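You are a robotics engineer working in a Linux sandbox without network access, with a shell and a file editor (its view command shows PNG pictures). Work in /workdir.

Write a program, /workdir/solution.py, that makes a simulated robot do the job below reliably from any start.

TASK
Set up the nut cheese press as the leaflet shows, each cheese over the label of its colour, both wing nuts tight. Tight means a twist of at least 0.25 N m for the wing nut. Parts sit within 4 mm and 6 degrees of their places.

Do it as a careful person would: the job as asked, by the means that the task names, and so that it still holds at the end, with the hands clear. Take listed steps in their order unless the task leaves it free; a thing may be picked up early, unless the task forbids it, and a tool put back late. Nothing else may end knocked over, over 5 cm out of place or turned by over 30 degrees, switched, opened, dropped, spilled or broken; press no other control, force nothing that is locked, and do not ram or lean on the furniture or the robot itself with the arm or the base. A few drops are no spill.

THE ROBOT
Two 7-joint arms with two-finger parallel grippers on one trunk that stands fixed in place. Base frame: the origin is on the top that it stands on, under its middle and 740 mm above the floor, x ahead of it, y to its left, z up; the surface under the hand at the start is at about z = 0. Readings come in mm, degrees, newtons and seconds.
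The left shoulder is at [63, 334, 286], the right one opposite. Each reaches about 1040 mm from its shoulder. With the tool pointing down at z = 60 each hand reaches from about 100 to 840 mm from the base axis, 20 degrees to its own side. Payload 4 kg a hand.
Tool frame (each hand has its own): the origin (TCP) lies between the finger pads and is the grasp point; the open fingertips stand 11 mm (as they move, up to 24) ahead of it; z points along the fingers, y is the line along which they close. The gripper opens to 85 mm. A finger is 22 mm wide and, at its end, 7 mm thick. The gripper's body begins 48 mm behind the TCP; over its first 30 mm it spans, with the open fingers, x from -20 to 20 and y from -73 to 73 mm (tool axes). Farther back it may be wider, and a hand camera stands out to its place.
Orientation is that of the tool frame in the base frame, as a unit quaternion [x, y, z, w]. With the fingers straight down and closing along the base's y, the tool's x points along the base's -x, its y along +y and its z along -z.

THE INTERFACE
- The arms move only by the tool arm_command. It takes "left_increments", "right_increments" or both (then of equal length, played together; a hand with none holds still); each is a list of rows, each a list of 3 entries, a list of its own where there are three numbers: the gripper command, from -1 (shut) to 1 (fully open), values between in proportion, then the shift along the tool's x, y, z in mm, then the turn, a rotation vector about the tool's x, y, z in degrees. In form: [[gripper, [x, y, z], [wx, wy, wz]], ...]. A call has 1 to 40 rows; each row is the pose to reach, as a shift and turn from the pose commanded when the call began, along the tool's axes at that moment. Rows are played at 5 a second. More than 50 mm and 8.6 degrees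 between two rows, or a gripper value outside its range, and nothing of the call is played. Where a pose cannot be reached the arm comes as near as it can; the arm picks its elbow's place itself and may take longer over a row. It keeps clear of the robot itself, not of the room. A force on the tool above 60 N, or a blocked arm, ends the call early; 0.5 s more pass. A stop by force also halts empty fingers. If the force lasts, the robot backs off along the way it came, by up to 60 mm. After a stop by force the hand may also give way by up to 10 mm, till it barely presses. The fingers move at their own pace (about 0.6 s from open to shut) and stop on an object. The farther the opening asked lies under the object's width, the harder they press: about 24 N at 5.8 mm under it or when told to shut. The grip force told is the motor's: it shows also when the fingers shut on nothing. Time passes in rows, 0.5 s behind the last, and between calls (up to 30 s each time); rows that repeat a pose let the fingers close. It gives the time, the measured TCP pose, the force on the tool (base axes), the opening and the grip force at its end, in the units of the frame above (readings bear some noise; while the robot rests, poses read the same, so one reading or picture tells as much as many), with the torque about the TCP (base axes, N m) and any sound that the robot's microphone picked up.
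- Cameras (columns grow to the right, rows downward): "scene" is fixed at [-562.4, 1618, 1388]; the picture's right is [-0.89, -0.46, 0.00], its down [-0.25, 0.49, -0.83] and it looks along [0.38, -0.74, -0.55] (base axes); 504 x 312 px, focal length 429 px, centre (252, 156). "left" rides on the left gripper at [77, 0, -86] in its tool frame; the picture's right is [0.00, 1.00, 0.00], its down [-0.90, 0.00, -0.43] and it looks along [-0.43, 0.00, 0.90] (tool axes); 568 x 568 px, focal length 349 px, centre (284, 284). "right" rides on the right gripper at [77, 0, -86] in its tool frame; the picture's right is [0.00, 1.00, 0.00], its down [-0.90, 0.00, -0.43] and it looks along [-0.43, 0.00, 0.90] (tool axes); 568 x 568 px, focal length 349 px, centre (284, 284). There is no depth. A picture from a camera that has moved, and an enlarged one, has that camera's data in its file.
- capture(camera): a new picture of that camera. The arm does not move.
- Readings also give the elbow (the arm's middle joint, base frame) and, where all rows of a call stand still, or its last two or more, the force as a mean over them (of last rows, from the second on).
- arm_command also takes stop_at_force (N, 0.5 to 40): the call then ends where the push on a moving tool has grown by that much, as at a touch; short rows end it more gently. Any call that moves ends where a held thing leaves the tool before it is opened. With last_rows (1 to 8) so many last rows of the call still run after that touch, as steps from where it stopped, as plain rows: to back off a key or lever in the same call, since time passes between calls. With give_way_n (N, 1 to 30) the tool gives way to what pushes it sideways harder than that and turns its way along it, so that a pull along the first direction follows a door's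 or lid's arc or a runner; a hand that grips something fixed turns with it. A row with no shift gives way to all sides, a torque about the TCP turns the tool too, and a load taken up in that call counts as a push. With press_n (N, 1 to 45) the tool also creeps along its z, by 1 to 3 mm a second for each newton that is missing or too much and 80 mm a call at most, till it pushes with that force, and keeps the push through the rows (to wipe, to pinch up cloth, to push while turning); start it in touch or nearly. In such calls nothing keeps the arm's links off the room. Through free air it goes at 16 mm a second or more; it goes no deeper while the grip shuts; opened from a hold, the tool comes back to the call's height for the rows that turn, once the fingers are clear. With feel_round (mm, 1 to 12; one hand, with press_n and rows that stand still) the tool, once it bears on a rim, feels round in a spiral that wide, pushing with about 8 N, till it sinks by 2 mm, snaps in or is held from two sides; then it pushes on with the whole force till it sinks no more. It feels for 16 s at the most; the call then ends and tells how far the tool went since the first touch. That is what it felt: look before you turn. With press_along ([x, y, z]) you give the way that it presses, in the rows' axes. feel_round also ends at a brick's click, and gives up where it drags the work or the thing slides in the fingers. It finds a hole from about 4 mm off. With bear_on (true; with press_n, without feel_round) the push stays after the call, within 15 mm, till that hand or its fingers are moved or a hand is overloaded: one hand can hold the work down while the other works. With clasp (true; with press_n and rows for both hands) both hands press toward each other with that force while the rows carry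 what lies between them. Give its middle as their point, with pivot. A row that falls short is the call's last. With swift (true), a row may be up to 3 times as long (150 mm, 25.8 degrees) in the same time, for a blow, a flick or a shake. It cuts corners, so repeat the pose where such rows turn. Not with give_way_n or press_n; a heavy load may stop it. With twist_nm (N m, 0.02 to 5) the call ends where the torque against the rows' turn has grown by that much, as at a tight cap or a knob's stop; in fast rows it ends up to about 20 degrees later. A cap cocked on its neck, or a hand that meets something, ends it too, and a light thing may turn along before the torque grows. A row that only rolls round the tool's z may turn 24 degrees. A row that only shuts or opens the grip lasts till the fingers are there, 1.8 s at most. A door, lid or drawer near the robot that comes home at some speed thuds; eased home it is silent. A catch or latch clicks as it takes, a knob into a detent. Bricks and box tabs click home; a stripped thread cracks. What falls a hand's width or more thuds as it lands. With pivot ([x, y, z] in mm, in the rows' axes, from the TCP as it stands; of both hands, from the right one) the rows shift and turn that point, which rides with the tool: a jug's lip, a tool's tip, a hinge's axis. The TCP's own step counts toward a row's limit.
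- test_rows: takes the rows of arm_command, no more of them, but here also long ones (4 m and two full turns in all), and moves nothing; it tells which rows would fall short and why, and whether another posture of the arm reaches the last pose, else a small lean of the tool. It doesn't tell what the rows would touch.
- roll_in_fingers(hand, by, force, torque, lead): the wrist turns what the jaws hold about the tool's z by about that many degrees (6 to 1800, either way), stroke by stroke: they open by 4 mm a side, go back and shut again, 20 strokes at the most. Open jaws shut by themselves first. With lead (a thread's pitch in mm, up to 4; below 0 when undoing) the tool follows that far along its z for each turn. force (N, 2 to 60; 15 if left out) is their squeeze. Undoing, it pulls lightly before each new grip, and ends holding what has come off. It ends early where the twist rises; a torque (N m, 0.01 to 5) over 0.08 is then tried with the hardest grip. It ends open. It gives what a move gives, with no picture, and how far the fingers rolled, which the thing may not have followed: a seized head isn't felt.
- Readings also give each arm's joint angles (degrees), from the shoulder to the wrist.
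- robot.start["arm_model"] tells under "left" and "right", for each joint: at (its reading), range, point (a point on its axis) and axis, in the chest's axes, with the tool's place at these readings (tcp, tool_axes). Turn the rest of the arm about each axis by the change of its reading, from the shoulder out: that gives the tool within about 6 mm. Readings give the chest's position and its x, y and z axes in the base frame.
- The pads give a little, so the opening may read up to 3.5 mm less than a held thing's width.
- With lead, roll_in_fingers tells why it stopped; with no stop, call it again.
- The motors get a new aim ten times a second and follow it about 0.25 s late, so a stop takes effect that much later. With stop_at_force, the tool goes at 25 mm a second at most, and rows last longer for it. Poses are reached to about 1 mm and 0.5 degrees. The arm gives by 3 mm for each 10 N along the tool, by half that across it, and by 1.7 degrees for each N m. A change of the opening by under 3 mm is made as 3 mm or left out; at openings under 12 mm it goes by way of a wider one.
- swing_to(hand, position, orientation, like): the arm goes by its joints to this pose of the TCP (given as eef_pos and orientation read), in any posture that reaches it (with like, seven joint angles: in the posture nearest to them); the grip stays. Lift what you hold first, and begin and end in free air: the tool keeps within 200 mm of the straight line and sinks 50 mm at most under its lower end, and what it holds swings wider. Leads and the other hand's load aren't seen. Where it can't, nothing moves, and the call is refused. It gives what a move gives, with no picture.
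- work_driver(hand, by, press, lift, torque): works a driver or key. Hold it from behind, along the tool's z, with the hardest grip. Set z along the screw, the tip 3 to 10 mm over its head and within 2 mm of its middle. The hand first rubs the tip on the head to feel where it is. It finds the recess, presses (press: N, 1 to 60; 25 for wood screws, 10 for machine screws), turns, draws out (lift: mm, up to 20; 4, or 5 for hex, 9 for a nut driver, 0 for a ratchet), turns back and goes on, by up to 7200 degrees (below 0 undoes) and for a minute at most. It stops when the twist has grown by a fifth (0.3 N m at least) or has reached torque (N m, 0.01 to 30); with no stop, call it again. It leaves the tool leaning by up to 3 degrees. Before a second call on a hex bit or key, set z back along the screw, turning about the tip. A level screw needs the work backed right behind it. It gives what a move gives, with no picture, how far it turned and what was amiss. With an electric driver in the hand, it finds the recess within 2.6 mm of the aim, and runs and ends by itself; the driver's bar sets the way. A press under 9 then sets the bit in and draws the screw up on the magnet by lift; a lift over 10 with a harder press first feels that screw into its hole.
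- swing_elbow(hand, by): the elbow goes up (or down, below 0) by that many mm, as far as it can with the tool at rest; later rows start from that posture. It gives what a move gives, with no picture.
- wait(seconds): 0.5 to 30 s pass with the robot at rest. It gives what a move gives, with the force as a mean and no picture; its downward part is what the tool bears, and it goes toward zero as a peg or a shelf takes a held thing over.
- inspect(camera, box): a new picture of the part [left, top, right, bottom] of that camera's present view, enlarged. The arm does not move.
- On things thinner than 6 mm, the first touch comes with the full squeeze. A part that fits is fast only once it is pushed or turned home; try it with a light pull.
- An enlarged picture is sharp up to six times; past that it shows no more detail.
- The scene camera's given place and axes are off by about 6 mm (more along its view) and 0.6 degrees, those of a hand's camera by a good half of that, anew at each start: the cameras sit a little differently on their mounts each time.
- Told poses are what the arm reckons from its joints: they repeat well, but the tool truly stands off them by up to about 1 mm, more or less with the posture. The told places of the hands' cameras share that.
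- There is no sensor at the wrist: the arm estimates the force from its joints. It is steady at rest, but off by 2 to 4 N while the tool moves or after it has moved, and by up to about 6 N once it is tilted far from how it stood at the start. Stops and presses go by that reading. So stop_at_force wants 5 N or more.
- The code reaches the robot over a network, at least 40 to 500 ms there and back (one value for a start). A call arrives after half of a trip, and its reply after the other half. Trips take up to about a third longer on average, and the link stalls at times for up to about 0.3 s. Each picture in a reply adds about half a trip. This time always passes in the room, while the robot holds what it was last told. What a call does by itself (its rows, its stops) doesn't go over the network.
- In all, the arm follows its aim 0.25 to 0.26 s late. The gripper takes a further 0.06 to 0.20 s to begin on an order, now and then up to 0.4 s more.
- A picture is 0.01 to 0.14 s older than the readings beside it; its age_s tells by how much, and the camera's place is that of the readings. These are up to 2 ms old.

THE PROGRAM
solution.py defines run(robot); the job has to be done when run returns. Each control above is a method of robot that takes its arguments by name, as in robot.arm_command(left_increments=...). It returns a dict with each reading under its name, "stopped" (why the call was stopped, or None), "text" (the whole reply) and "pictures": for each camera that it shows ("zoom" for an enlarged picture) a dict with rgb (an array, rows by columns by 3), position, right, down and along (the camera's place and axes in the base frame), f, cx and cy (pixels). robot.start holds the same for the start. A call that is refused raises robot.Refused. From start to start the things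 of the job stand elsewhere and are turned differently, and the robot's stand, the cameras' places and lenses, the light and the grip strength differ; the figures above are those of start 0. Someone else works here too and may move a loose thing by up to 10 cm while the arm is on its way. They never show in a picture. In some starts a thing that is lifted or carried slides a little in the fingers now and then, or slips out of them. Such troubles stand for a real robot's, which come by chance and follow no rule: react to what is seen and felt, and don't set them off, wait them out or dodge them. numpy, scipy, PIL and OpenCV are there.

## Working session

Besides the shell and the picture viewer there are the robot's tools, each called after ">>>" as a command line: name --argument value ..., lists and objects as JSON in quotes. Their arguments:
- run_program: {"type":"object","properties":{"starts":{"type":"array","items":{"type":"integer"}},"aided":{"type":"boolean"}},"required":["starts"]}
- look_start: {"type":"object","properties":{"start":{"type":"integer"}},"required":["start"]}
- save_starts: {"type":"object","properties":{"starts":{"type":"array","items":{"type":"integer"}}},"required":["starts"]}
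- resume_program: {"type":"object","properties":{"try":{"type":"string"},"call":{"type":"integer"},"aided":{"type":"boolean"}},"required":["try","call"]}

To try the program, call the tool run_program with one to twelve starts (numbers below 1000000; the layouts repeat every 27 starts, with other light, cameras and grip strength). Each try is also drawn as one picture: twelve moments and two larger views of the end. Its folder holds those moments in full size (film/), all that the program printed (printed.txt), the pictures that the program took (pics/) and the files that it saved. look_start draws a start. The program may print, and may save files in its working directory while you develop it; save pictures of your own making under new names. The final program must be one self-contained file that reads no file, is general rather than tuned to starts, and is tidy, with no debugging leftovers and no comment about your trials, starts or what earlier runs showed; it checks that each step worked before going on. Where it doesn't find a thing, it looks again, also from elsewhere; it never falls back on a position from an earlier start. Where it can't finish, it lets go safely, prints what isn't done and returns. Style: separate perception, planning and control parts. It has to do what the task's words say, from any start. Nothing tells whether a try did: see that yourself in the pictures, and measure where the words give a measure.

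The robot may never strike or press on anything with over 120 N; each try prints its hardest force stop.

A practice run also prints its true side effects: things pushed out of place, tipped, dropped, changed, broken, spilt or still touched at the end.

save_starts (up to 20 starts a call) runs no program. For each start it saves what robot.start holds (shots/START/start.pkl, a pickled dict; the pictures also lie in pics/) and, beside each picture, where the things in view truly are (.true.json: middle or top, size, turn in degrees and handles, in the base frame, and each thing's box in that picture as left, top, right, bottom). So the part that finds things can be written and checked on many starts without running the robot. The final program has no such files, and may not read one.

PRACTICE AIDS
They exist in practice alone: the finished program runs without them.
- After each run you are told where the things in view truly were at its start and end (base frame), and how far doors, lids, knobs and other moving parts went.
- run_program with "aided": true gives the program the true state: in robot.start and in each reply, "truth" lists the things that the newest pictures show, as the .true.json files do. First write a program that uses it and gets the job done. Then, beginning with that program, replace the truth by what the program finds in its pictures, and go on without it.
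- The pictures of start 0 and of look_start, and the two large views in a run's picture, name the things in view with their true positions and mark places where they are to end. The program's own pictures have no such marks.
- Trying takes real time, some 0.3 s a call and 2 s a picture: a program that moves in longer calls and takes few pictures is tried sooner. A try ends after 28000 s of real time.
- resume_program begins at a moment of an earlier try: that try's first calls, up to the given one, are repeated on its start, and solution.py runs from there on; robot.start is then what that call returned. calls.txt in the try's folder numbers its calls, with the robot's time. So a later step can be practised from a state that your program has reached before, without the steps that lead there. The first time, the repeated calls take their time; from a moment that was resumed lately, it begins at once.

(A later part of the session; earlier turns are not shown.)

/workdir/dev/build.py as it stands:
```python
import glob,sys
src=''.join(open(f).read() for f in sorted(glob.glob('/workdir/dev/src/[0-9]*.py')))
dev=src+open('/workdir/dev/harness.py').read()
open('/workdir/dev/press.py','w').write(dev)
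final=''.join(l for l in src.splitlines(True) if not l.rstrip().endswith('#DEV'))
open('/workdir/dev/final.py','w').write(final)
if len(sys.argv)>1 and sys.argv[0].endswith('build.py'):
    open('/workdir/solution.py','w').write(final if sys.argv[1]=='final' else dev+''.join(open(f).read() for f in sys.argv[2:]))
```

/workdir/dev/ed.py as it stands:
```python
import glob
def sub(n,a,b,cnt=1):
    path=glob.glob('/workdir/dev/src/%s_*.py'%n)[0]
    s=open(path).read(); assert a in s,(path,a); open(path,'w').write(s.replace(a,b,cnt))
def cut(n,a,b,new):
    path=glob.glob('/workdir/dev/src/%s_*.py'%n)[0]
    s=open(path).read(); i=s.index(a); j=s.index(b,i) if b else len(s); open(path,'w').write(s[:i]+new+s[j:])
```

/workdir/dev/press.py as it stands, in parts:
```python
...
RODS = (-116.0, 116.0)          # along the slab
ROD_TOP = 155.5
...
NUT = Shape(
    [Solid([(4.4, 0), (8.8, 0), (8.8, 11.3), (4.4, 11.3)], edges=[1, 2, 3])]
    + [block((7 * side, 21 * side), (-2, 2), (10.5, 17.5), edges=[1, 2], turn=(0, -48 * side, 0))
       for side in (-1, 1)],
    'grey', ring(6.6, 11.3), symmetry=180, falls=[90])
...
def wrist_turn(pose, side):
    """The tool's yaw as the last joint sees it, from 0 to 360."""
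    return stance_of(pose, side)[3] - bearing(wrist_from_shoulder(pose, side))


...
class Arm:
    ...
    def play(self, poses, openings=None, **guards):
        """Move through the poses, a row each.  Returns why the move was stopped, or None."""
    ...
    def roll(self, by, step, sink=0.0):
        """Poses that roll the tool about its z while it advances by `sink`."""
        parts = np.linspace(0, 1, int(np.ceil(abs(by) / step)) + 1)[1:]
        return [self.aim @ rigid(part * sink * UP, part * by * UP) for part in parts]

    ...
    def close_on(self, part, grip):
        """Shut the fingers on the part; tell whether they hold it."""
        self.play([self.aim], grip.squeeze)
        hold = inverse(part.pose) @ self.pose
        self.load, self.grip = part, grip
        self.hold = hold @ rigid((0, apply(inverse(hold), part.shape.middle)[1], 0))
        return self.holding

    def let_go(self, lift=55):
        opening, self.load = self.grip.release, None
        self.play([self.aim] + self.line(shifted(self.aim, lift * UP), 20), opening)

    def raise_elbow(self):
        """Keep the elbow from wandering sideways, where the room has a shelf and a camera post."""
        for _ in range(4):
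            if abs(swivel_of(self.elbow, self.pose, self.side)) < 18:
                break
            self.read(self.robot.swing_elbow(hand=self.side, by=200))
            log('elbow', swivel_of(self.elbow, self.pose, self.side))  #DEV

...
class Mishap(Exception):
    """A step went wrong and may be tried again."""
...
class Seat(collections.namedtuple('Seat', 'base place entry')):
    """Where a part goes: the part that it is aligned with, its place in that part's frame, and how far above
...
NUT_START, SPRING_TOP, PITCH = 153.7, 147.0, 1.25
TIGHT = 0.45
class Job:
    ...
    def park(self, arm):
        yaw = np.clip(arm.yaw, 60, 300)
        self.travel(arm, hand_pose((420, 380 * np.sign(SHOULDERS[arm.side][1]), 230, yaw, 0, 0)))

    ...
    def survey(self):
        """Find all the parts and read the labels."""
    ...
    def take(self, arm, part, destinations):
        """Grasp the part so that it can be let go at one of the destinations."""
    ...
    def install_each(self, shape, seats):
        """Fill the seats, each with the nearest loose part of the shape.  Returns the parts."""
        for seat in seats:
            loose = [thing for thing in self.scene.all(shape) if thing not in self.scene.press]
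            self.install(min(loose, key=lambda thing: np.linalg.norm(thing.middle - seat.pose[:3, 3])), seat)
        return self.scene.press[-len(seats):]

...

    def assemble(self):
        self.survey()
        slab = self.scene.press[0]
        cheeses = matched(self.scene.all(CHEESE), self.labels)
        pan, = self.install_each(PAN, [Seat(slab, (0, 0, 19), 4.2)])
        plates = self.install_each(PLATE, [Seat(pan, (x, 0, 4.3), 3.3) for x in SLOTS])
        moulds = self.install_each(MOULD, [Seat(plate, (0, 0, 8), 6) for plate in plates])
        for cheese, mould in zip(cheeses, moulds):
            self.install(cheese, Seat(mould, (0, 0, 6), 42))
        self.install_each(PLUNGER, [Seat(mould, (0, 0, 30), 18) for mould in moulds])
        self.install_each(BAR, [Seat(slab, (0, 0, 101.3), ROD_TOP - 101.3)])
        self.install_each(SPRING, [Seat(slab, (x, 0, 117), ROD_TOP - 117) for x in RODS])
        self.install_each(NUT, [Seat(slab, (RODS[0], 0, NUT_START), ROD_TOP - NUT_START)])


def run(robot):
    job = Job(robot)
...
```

View /tmp/m.png

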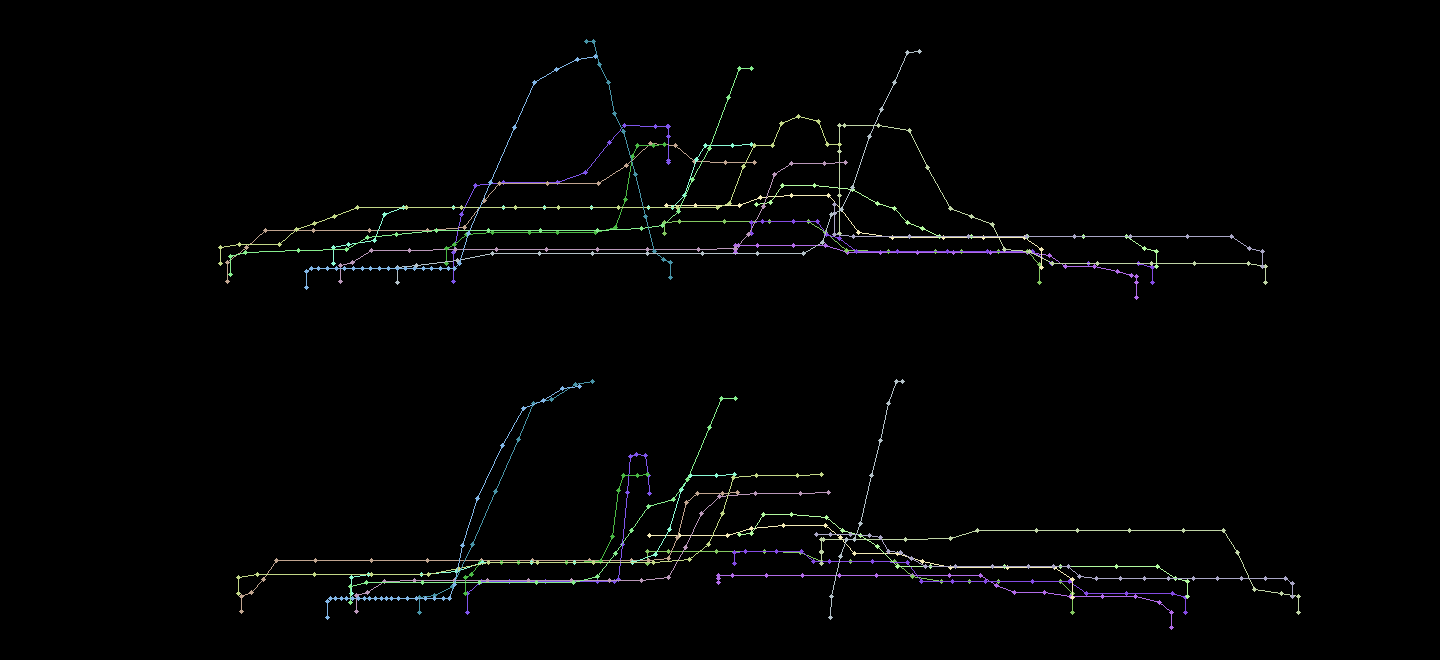

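```bash
cd /workdir && python - <<'EOF'
import sys; sys.path.insert(0,'/workdir/dev')
from ed import *
cut(7,'    def assemble(self):','        self.survey()','''    def screw(self, arm, strokes):
        """Turn the held nut down by so many half turns at the most, and let go; tell whether it has come tight."""
        nut, grip = arm.load, arm.grip
        for stroke in range(strokes + 1):
            if stroke:
                arm.load = None
                arm.play([arm.aim] + arm.roll(-180, 22.5), grip.release)
                arm.raise_elbow()
                if not arm.close_on(nut, grip):
                    raise Mishap('the fingers missed the wing nut')
            by = wrist_turn(arm.aim, arm.side) - 90
            tight = by > 20 and arm.play(arm.roll(by, 15, by / 360 * PITCH), twist_nm=TIGHT)
            if tight:
                break
        arm.let_go()
        return bool(tight)

    def fasten(self):
        """Run both nuts down before either is tightened, so that the bar stays level."""
        slab = self.scene.press[0]
        first, = self.install_each(NUT, [Seat(slab, (RODS[0], 0, NUT_START), ROD_TOP - NUT_START)])
        self.screw(self.right, 9)
        self.install_each(NUT, [Seat(slab, (RODS[1], 0, NUT_START), ROD_TOP - NUT_START)])
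        self.screw(self.right, 24)
        self.take(self.right, first, [first.pose])
        self.screw(self.right, 15)
        self.park(self.right)

    def assemble(self):
''')
sub(7,"        self.install_each(NUT, [Seat(slab, (RODS[0], 0, NUT_START), ROD_TOP - NUT_START)])\n\n\ndef run","        self.fasten()\n\n\ndef run")
EOF
python /tmp/t11.py 3 > /tmp/o.txt 2>&1; grep "cpu\|Error" /tmp/o.txt | tr '\n' ' ';  grep " t=" /tmp/o.txt | tail -1 | cut -c1-60; tail -3 /tmp/o.txt | cut -c1-200; python dev/build.py dev
```

```text
cpu 2.5 cpu 2.4 cpu 2.2 cpu 2.4 cpu 2.2 cpu 2.0 cpu 2.1 cpu 1.8 cpu 2.4 cpu 2.0 cpu 1.9 cpu 2.1 cpu 2.4 cpu 2.5 cpu 2.3 cpu 2.7 cpu 2.0 cpu 2.4 #0    r t=589.2 n=8 [ 420.  -380.   230.   124.1   -0.     0
#0    r t=585.8 n=12 [ 344.8 -137.1  164.   124.1   -0.     0. ] e [-0.  0.  0.] [-0.  0. -0.] w 17.60 10 F [0 0 0] Tz 0 sw -0 q7 0 twist_nm
#0    r t=587.1 n=4 [ 344.8 -137.1  219.   124.1   -0.     0. ] e [-0.  0.  0.] [-0.  0. -0.] w 52.00 10 F [0 0 0] Tz 0 sw -0 q7 0 
#0    r t=589.2 n=8 [ 420.  -380.   230.   124.1   -0.     0. ] e [-0.  0.  0.] [-0.  0. -0.] w 52.00 10 F [0 0 0] Tz 0 sw -0 q7 0 
```

```bash
cd /workdir && python dev/build.py dev && wc -l solution.py dev/src/*.py && ls runs | tail -20
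```

```text
  1555 solution.py
    84 dev/src/1_geometry.py
   209 dev/src/2_shapes.py
   230 dev/src/3_perception.py
   274 dev/src/4_search.py
   244 dev/src/5_planning.py
    98 dev/src/6_control.py
   369 dev/src/7_job.py
  3063 total
007_start14
007_start15
008_start0
008_start10
008_start11
008_start12
008_start2
008_start3
008_start4
008_start5
008_start6
008_start7
008_start8
008_start9
009_start0
009_start10
009_start15
009_start3
009_start5
009_start9
```

```bash
cd /workdir && cat dev/src/7_job.py
```

```text
# =========================================================================================== job

class Mishap(Exception):
    """A step went wrong and may be tried again."""


class GiveUp(Exception):
    """The job cannot be finished."""


class Seat(collections.namedtuple('Seat', 'base place entry')):
    """Where a part goes: the part that it is aligned with, its place in that part's frame, and how far above
    that place it first meets its guide."""

    @property
    def pose(self):
        return rigid(apply(self.base.pose, self.place), bearing(self.base.pose[:3, 0]) * UP)


# Stances from which each hand surveys its side of the counter, further ones for what those don't show,
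# the areas that it searches, and what it is to find there.
SURVEYS = {'left': [(450, -10, 280, 0, 0, 10), (270, -20, 200, 0, 0, -10), (410, 280, 265, 90, 0, 0),
                    (385, 290, 200, 170, 0, 0), (350, 280, 135, 250, 0, 0)],
           'right': [(420, -340, 265, 70, 0, 0), (420, -360, 265, 170, 0, 0), (380, -330, 195, 270, 0, 0),
                     (340, -320, 135, 200, 0, 0)]}
SECOND_LOOKS = {'left': [(440, 380, 220, 200, 0, 0), (450, 170, 220, 120, 0, 0), (420, -40, 250, 60, 0, 0),
                         (260, 40, 230, 20, 0, 0)],
                'right': [(450, -440, 200, 150, 0, 0), (450, -220, 200, 230, 0, 0), (430, 0, 250, 290, 0, 0),
                          (260, -90, 230, 330, 0, 0)]}
AREAS = {'left': [(170, -180), (560, 480)], 'right': [(170, -570), (600, 200)]}
PARTS = {'left': [('drip pan', PAN, 1), ('slab', SLAB, 1), ('drain plate', PLATE, 3), ('mould', MOULD, 3)],
         'right': [('bar', BAR, 1), ('plunger', PLUNGER, 3), ('cheese', CHEESE, 3), ('spring', SPRING, 2),
                   ('wing nut', NUT, 2)]}

# Before a part goes on a rod it is held to one side, so that the camera sees the rod's end.
ASIDE = {BAR: (0, 34, 0), SPRING: (-8, 12, -8), NUT: (-8, 14, -8)}
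NUT_START, SPRING_TOP, PITCH = 153.7, 147.0, 1.25
TIGHT = 0.45


class Job:
    def __init__(self, robot):
        self.left, self.right = Arm(robot, 'left'), Arm(robot, 'right')
        self.scene = Scene()
        self.labels = None

    # ---- getting about

    def travel(self, arm, goal, opening=None):
        """Take the hand and its load to the goal."""
        other = self.right if arm is self.left else self.left
        if abs(other.pose[1, 3] - goal[1, 3]) < 280 and abs(other.pose[1, 3]) < 370:
            self.park(other)
        opening = arm.opening if opening is None else opening
        extra = apply(inverse(arm.hold), arm.load.shape.skin) if arm.load else hand_points(round(opening))
        route = plan_route(self.scene.terrain(arm.load), arm.side, arm.aim, goal,
                           np.vstack([hand_points(round(arm.width)), extra]), arm.load is not None)
        stopped = arm.play(route, [arm.opening] * min(2, len(route) - 1) + [opening] * max(1, len(route) - 2))
        if stopped or (arm.load and not arm.holding):
            raise Mishap(stopped or f'the {arm.load.name} slipped out')
        arm.raise_elbow()

    def look_from(self, arm, poses):
        views = []
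        for pose in poses:
            self.travel(arm, pose, 85)
            views.append(arm.look())
        return views

    def park(self, arm):
        yaw = np.clip(arm.yaw, 60, 300)
        self.travel(arm, hand_pose((420, 380 * np.sign(SHOULDERS[arm.side][1]), 230, yaw, 0, 0)))

    def arm_for(self, thing):
        """The arm whose side the thing belongs to, unless it lies too far over on the other."""
        on_the_left = any(shape is thing.shape for _, shape, _ in PARTS['left'])
        return self.left if thing.middle[1] > (-150 if on_the_left else 150) else self.right

    # ---- finding things

    def survey(self):
        """Find all the parts and read the labels."""
        middle_views = []
        for arm, shapes in ((self.left, (PLATE, MOULD)), (self.right, (CHEESE, PLUNGER))):
            arm.raise_elbow()
            area, views = AREAS[arm.side], self.look_from(arm, map(hand_pose, SURVEYS[arm.side]))
            arm.mount = calibrate(views[-4:], shapes, area)
            for view in views:
                view.set_mount(arm.mount)
            middle_views = middle_views or views[:2]
            self.scene.add_tray(views, (370, 300 * np.sign(SHOULDERS[arm.side][1])) + np.array([[-90], [90]]),
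                                with_rails=arm is self.right)
            for thorough in (False, True):
                missing = [name for name, shape, count in PARTS[arm.side] if not self.scene.discover(
                    name, shape, count, views + middle_views * (shape is SPRING), area, thorough)]
                if missing and not thorough:
                    views = views[-2:] + self.look_from(arm, map(hand_pose, SECOND_LOOKS[arm.side]))
            if missing:
                raise GiveUp(f'I cannot find every {missing[0]}')
        self.scene.press = self.scene.all(SLAB)
        self.labels = read_labels(self.scene.press[0], middle_views[1:], [])
        log('labels', self.labels, [t.tint for t in self.scene.all(CHEESE)])  #DEV
        if self.labels is None:
            raise GiveUp('I cannot read the labels')

    def outlooks(self, thing):
        """Views in which to search for a thing, each set with the area to search; from near at first, then all over."""
        for height, reach in ((150, 120), (250, 240)):
            arm = self.arm_for(thing)
            poses = viewpoints(self.scene.terrain(), arm.side, thing.middle, thing.middle[2] / 3 + height, arm.yaw)
            if poses:
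                yield self.look_from(arm, poses), thing.middle[:2] + np.array([[-reach], [reach]])
        for arm in sorted((self.left, self.right), key=lambda arm: arm is not self.arm_for(thing)):
            for stance in SECOND_LOOKS[arm.side]:
                poses = viewpoints(self.scene.terrain(), arm.side, stance[:2], stance[2], arm.yaw)
                if poses:
                    yield self.look_from(arm, poses), stance[:2] + np.array([[-160], [160]])

    def relocate(self, thing, seat=None):
        """Look for a thing that is not where it was; tell whether it turns out to sit on the seat."""
        for views, area in self.outlooks(thing):
            if seat and self.scene.sits(thing, seat.pose, views):
                return True
            if self.scene.seek(thing, views, area):
                return False
        raise GiveUp(f'I have lost the {thing.name}')

    # ---- taking and placing

    def take(self, arm, part, destinations):
        """Grasp the part so that it can be let go at one of the destinations."""
        for _ in range(4):
            terrain, grip = self.scene.terrain(part), grip_for(part)
            tools = (plan_grasp(terrain, arm.side, part, destination, arm.yaw) for destination in destinations)
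            tool = next((tool for tool in tools if tool is not None), None)
            if tool is None:
                raise Mishap(f'the fingers have no room at the {part.name}')
            hold, before = inverse(part.pose) @ tool, part.middle
            self.travel(arm, shifted(tool, max(60, part.shape.radius) * UP), grip.approach)
            view = arm.look()
            if not self.scene.follow(part, [view]):
                raise Mishap(f'the {part.name} is not where it was')
            strays = self.scene.strays(view)
            for stray in strays:
                self.relocate(stray)
            if not strays and np.linalg.norm(part.middle - before) < 5:
                break
        else:
            raise Mishap('things do not stay in their places')
        tool = part.pose @ hold
        gap = (tool - arm.pose)[:3, 3]
        arm.play(arm.line(shifted(arm.aim @ rigid(turn=turn_of(inverse(arm.pose) @ tool)[2] * UP), gap + 26 * UP)))
        gap = (tool - arm.pose)[:3, 3]
        if arm.lower(-gap[2], gap[:2], step=5) and arm.pose[2, 3] > tool[2, 3] + 2:
            raise Mishap(f'the fingers met something at the {part.name}')
        if not arm.close_on(part, grip):
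            raise Mishap(f'the fingers missed the {part.name}')

    def look_at_load(self, arm):
        """See how the load sits in the fingers.  Returns the view."""
        part, view = arm.load, arm.look()
        if not arm.holding:
            raise Mishap(f'the {part.name} slipped out')
        seen = as_held(part, view, self.scene.besides(part))
        log('held', part.name, seen.fit, arm.pose[:3, :3].T @ (seen.middle - part.middle), turn_of(inverse(part.pose) @ seen.pose), truth_gap(seen))  #DEV
        if seen.fit > GOOD_FIT:
            part.pose, arm.hold = seen.pose, inverse(seen.pose) @ arm.pose
        return view

    def carry(self, arm, seat):
        """Bring the load upright over its seat, and look at both."""
        part = arm.load
        for _ in range(3):
            destination, yaw = self.release_pose(arm, part, seat), arm.yaw
            if part.shape is NUT:
                yaw = bearing(destination[:3, 0])
            tool = plan_release(self.scene.terrain(part), arm.side, part.shape, arm.grip, destination, arm.hold, yaw)
            if tool is None:
                raise Mishap(f'the {part.name} cannot be set down as it is held')
            above = seat.pose[2, 3] + seat.entry + CLEARANCE - destination[2, 3]
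            self.travel(arm, shifted(tool @ rigid(ASIDE.get(part.shape, (0, 0, 0))), above * UP))
            self.sight(seat, part, self.look_at_load(arm))
            if lean_of(part.pose) < 2.5:
                return
        raise Mishap(f'the {part.name} does not stay upright in the fingers')

    @staticmethod
    def release_pose(arm, part, seat):
        """Where the part is let go: a cheese when the fingers are just over the mould, a nut with the wrist free
        to turn back by half a turn."""
        if part.shape is NUT:
            return rigid(seat.pose[:3, 3], (bearing(seat.pose[:3, 3] - SHOULDERS[arm.side]) + 90) * UP)
        if part.shape is CHEESE:
            tips = apply(arm.hold, hand_points(44))[:, 2].min() if arm.load else GRIPS[CHEESE].tips[0]
            return shifted(seat.pose, (seat.entry - tips + 1) * UP)
        return seat.pose

    def sight(self, seat, part, view):
        """Correct the place of the press from a picture of the seat."""
        slab = self.scene.press[0]
        if part.shape in (SPRING, NUT):
            rod = Thing('rod', ROD, slab.pose @ rigid((*seat.place[:2], 0)))
            seen = fitted(rod, [view], self.scene.besides(slab), leeway((1.5, 1.5, 0)))
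            log('rod', seen.fit, (seen.pose - rod.pose)[:3, 3])  #DEV
            if seen.fit > 0.3:
                return self.scene.move(slab, shifted(slab.pose, (seen.pose - rod.pose)[:3, 3]))
        if not (self.scene.follow(seat.base, [view]) or self.scene.follow(slab, [view])):
            log('base not seen')  #DEV

    def set_down(self, arm, seat):
        """Lower the load from over its seat, by way of the guide."""
        part = arm.load

        def gap():
            return (seat.pose - part.pose)[:3, 3]

        turn = wrapped(bearing(seat.pose[:3, 0]) - bearing(part.pose[:3, 0]), 180) * (part.shape in (PAN, BAR))
        for above in (CLEARANCE, 5)[part.shape not in ASIDE:]:
            arm.play(arm.line(nudged(arm.aim, gap() + (seat.entry + above) * UP, turn * UP), 20))
            turn = 0
        log('entry', gap(), wrapped(bearing(seat.pose[:3, 0]) - bearing(part.pose[:3, 0]), 180))  #DEV
        beyond = 0 if part.shape is CHEESE else 2
        arm.lower((part.pose - self.release_pose(arm, part, seat))[2, 3] + beyond, gap()[:2], step=3 + 2 * (seat.entry > 20))
        log('seat', part.name, gap(), arm.force)  #DEV

    def put(self, arm, seat):
        """Put the load on its seat and let go."""
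        part = arm.load

        def inside():
            height = (part.pose - seat.pose)[2, 3]
            return height < (seat.entry - 2 if part.shape is CHEESE else max(min(3, seat.entry / 2), seat.entry - 12))

        for attempt in range(3):
            self.carry(arm, seat)
            self.set_down(arm, seat)
            if not inside():
                self.look_at_load(arm)
            if not inside() and attempt and part.shape is not CHEESE:
                arm.feel_in(10)
            if inside():
                return arm.let_go()
        raise Mishap(f'the {part.name} does not go in')

    def set_aside(self, arm):
        """Stand the load on a free place nearby."""
        part, terrain = arm.load, self.scene.terrain(arm.load)
        tools = (plan_release(terrain, arm.side, part.shape, arm.grip, spot, arm.hold, arm.yaw)
                 for spot in free_spots(terrain, part))
        tool = next((tool for tool in tools if tool is not None), None)
        if tool is None:
            raise GiveUp(f'I find no place for the {part.name}')
        self.travel(arm, shifted(tool, CLEARANCE * UP))
        arm.lower(CLEARANCE + 3)
        arm.let_go()

    def back_off(self, arm):
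        """After a mishap: get the hand free and empty."""
        if arm.holding:
            with contextlib.suppress(Mishap):
                return self.set_aside(arm)
        if arm.load:
            arm.let_go(30)
        else:
            arm.play(arm.line(shifted(arm.aim, 30 * UP), 15))

    def install(self, part, seat):
        """Get the part on its seat, whatever befalls it on the way."""
        log('=====', part.name)  #DEV
        for _ in range(7):
            arm, placed = self.arm_for(part), False
            try:
                if tipped(part):
                    self.take(arm, part, list(itertools.islice(free_spots(self.scene.terrain(part), part), 8)))
                    self.set_aside(arm)
                    if self.scene.follow(part, [arm.look()]):
                        continue
                else:
                    self.take(arm, part, [self.release_pose(arm, part, seat)])
                    if part.shape is NUT:
                        self.start_nut(arm, seat)
                        return self.scene.press.append(part)
                    self.put(arm, seat)
                    placed = self.scene.sits(part, seat.pose, [arm.look()])
            except Mishap as mishap:
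                print(f'Trying the {part.name} again: {mishap}')
                log('MISHAP', mishap)  #DEV
                self.back_off(arm)
            if placed or self.relocate(part, None if part.shape is NUT else seat):
                part.pose = seat.pose
                return self.scene.press.append(part)
        raise GiveUp(f'the {part.name} will not go into its place')

    def install_each(self, shape, seats):
        """Fill the seats, each with the nearest loose part of the shape.  Returns the parts."""
        for seat in seats:
            loose = [thing for thing in self.scene.all(shape) if thing not in self.scene.press]
            self.install(min(loose, key=lambda thing: np.linalg.norm(thing.middle - seat.pose[:3, 3])), seat)
        return self.scene.press[-len(seats):]

    # ---- the wing nuts

    def start_nut(self, arm, seat):
        """Set the held nut on its rod and turn it till the thread has taken; the hand keeps hold of it."""
        for attempt in range(4):
            self.carry(arm, seat)
            self.set_down(arm, seat)
            if attempt:
                arm.feel_in(8)
            arm.play(arm.roll(-180, 15), press_n=5)
            arm.play(arm.roll(180, 15), press_n=5, twist_nm=TIGHT)
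            rest, pull = arm.aim, arm.force[2]
            stopped = arm.play([shifted(rest, lift * UP) for lift in (1, 2, 3, 4, 5, 6)], stop_at_force=8)
            log('tug', arm.force[2] - pull, arm.pose[2, 3] - rest[2, 3])  #DEV
            if stopped and arm.holding:
                return arm.play([rest])
        raise Mishap('the wing nut does not catch the thread')

    def screw(self, arm, strokes):
        """Turn the held nut down by so many half turns at the most, and let go; tell whether it has come tight."""
        nut, grip = arm.load, arm.grip
        for stroke in range(strokes + 1):
            if stroke:
                arm.load = None
                arm.play([arm.aim] + arm.roll(-180, 22.5), grip.release)
                arm.raise_elbow()
                if not arm.close_on(nut, grip):
                    raise Mishap('the fingers missed the wing nut')
            by = wrist_turn(arm.aim, arm.side) - 90
            tight = by > 20 and arm.play(arm.roll(by, 15, by / 360 * PITCH), twist_nm=TIGHT)
            if tight:
                break
        arm.let_go()
        return bool(tight)

    def fasten(self):
        """Run both nuts down before either is tightened, so that the bar stays level."""
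        slab = self.scene.press[0]
        first, = self.install_each(NUT, [Seat(slab, (RODS[0], 0, NUT_START), ROD_TOP - NUT_START)])
        self.screw(self.right, 9)
        self.install_each(NUT, [Seat(slab, (RODS[1], 0, NUT_START), ROD_TOP - NUT_START)])
        self.screw(self.right, 24)
        self.take(self.right, first, [first.pose])
        self.screw(self.right, 15)
        self.park(self.right)

    def assemble(self):
        self.survey()
        slab = self.scene.press[0]
        cheeses = matched(self.scene.all(CHEESE), self.labels)
        pan, = self.install_each(PAN, [Seat(slab, (0, 0, 19), 4.2)])
        plates = self.install_each(PLATE, [Seat(pan, (x, 0, 4.3), 3.3) for x in SLOTS])
        moulds = self.install_each(MOULD, [Seat(plate, (0, 0, 8), 6) for plate in plates])
        for cheese, mould in zip(cheeses, moulds):
            self.install(cheese, Seat(mould, (0, 0, 6), 42))
        self.install_each(PLUNGER, [Seat(mould, (0, 0, 30), 18) for mould in moulds])
        self.install_each(BAR, [Seat(slab, (0, 0, 101.3), ROD_TOP - 101.3)])
        self.install_each(SPRING, [Seat(slab, (x, 0, 117), ROD_TOP - 117) for x in RODS])
        self.fasten()


def run(robot):
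    job = Job(robot)
    try:
        job.assemble()
    except (GiveUp, Mishap) as reason:
        print('Not done:', reason)
```

```bash
cd /workdir && cat dev/src/6_control.py dev/harness.py
```

```text
# ======================================================================================= control

class Arm:
    """One arm with its gripper and camera.

    `pose` is the tool's measured pose and `aim` the commanded one.  While a part is in the hand, `load` is
    that part, `grip` how it was taken and `hold` the tool's pose in its frame.
    """

    def __init__(self, robot, side):
        self.robot, self.side = robot, side
        self.mount, self.opening, self.aim = np.eye(4), 85.0, None
        self.load = self.grip = self.hold = None
        self.read(robot.start)

    def read(self, reply):
        def reading(name):
            return np.array(reply[f'{self.side}_{name}'], float)

        self.pose = rigid(reading('eef_pos'), Rotation.from_quat(reading('orientation')).as_rotvec(degrees=True))
        self.width, self.squeeze = float(reading('grip_width')), float(reading('gripper_force'))
        self.force, self.torque, self.elbow = reading('force'), reading('ft_torque'), reading('elbow')
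        if self.aim is None or np.linalg.norm(turn_of(inverse(self.aim) @ self.pose)) > 1:
            self.aim = self.pose.copy()
        elif reply.get('stopped') or np.linalg.norm((self.aim - self.pose)[:3, 3]) > 1.3:
            self.aim = shifted(self.aim, (self.pose - self.aim)[:3, 3])
        if self.load:
            self.load.pose = self.pose @ inverse(self.hold)

    @property
    def yaw(self):
        return stance_of(self.aim, self.side)[3]

    @property
    def holding(self):
        return self.load is not None and -3.5 < self.width - self.grip.width < 2.5 and self.squeeze > 1

    def play(self, poses, openings=None, **guards):
        """Move through the poses, a row each.  Returns why the move was stopped, or None."""
        openings = np.broadcast_to(self.opening if openings is None else openings, len(poses))
        for first in range(0, len(poses), 40):
            batch = list(zip(poses, openings))[first:first + 40]
            steps = [(inverse(self.aim) @ pose, opening) for pose, opening in batch]
            rows = [[float(opening / 42.5 - 1), step[:3, 3].tolist(), turn_of(step).tolist()]
                    for step, opening in steps]
            reply = self.robot.arm_command(**{f'{self.side}_increments': rows}, **guards)
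            self.aim, self.opening = batch[-1]
            log_move(self, reply, len(rows), guards)  #DEV
            self.read(reply)
            if reply['stopped']:
                return reply['stopped']
        return None

    def line(self, goal, step=45):
        """Poses on the straight way to a goal that is turned but little from the aim."""
        stances = between([stance_of(self.aim, self.side), stance_of(goal, self.side)], step, 8)
        return [hand_pose(stance) for stance in stances]

    def roll(self, by, step, sink=0.0):
        """Poses that roll the tool about its z while it advances by `sink`."""
        parts = np.linspace(0, 1, int(np.ceil(abs(by) / step)) + 1)[1:]
        return [self.aim @ rigid(part * sink * UP, part * by * UP) for part in parts]

    def lower(self, depth, sideways=(0, 0), step=4):
        """Go down gently till something is felt or the depth is reached."""
        above = shifted(self.aim, (*sideways, 0))
        drops = np.linspace(0, depth, max(1, int(np.ceil(depth / step))) + 1)[1:]
        return self.play([shifted(above, -drop * UP) for drop in drops], stop_at_force=7)

    def feel_in(self, force):
        """Feel round for the opening that the load has just missed, and push it in."""
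        self.play([self.aim] * 2, press_n=force, press_along=(-self.aim[2, :3]).tolist(), feel_round=3)

    def close_on(self, part, grip):
        """Shut the fingers on the part; tell whether they hold it."""
        self.play([self.aim], grip.squeeze)
        hold = inverse(part.pose) @ self.pose
        self.load, self.grip = part, grip
        self.hold = hold @ rigid((0, apply(inverse(hold), part.shape.middle)[1], 0))
        return self.holding

    def let_go(self, lift=55):
        opening, self.load = self.grip.release, None
        self.play([self.aim] + self.line(shifted(self.aim, lift * UP), 20), opening)

    def raise_elbow(self):
        """Keep the elbow from wandering sideways, where the room has a shelf and a camera post."""
        for _ in range(4):
            if abs(swivel_of(self.elbow, self.pose, self.side)) < 18:
                break
            self.read(self.robot.swing_elbow(hand=self.side, by=200))
            log('elbow', swivel_of(self.elbow, self.pose, self.side))  #DEV

    def look(self):
        picture = self.robot.capture(camera=self.side)['pictures'][self.side]
        return View(picture, self.pose, self.width, self.mount)


# ---------------------------------------------------------------- development harness
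import pickle, time, traceback
np.set_printoptions(precision=2, suppress=True, linewidth=250)
_LOG = []; _CALLS = []; _T0 = time.time()
def _fmt(a):
    if isinstance(a, float): return '%.2f' % a
    if isinstance(a, (tuple, list)): return '(' + ' '.join(map(_fmt, a)) + ')'
    return str(a).replace('\n', '')
def log(*a):
    _LOG.append('#%d ' % len(_CALLS) + ' '.join(map(_fmt, a)))
    if ECHO: print(_LOG[-1])
ECHO = False
def log_move(arm, reply, n, guards):
    s = arm.side; p = np.array(reply[s + '_eef_pos'])
    pose = rigid(p, Rotation.from_quat(reply[s + '_orientation']).as_rotvec(degrees=True))
    log('   %s t=%.1f n=%d' % (s[0], reply['time_s'], n), stance_of(pose, s).round(1), 'e', p - arm.aim[:3, 3], turn_of(pose @ inverse(arm.aim)).round(1),
        'w', reply[s + '_grip_width'], reply[s + '_gripper_force'], 'F', np.array(reply[s + '_force']), 'Tz', reply[s + '_ft_torque'][2],
        'sw %.0f q7 %.0f' % (swivel_of(np.array(reply[s + '_elbow']), pose, s), reply[s + '_joint angles'][6]), ' '.join(guards),
        *[l for l in reply['text'].split('\n') if l and not l.startswith(('time', 'left', 'right', 'chest', 'truth'))])
_TRUTH = []
def truth_gap(thing):
    key = {'cheese': 'nut cheese', 'drip pan': 'pan'}.get(thing.name, thing.name)
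    items = [t for t in _TRUTH if key in t['name']]
    if not items: return ''
    t = min(items, key=lambda t: np.linalg.norm(thing.middle - t['centre']))
    return '| err %s tilt %s' % ((thing.middle - t['centre']).round(1), t['tilt'])
class _Recorder:
    def __init__(self, robot): self.robot, self.start, self.Refused = robot, robot.start, robot.Refused
    def __getattr__(self, name):
        def call(**kw):
            try: r = getattr(self.robot, name)(**kw)
            except self.Refused as e:
                _CALLS.append((name, kw, {'refused': str(e)})); raise
            if name == 'capture': _TRUTH[:] = r.get('truth') or []
            keep = dict(r); keep['pictures'] = {k: {**v, 'rgb': cv2.imencode('.png', np.ascontiguousarray(v['rgb']))[1]} for k, v in (r.get('pictures') or {}).items()}
            _CALLS.append((name, kw, keep)); return r
        return call
_run = run
def run(robot):
    try: _run(_Recorder(robot))
    except Exception:
        log(traceback.format_exc()); print(traceback.format_exc()[-600:])
    log('real %.0f s' % (time.time() - _T0))
    open('log.txt', 'w').write('\n'.join(_LOG) + '\n')
    pickle.dump(({k: v for k, v in robot.start.items() if k != 'pictures'}, _CALLS), open('calls.pkl', 'wb'))
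```

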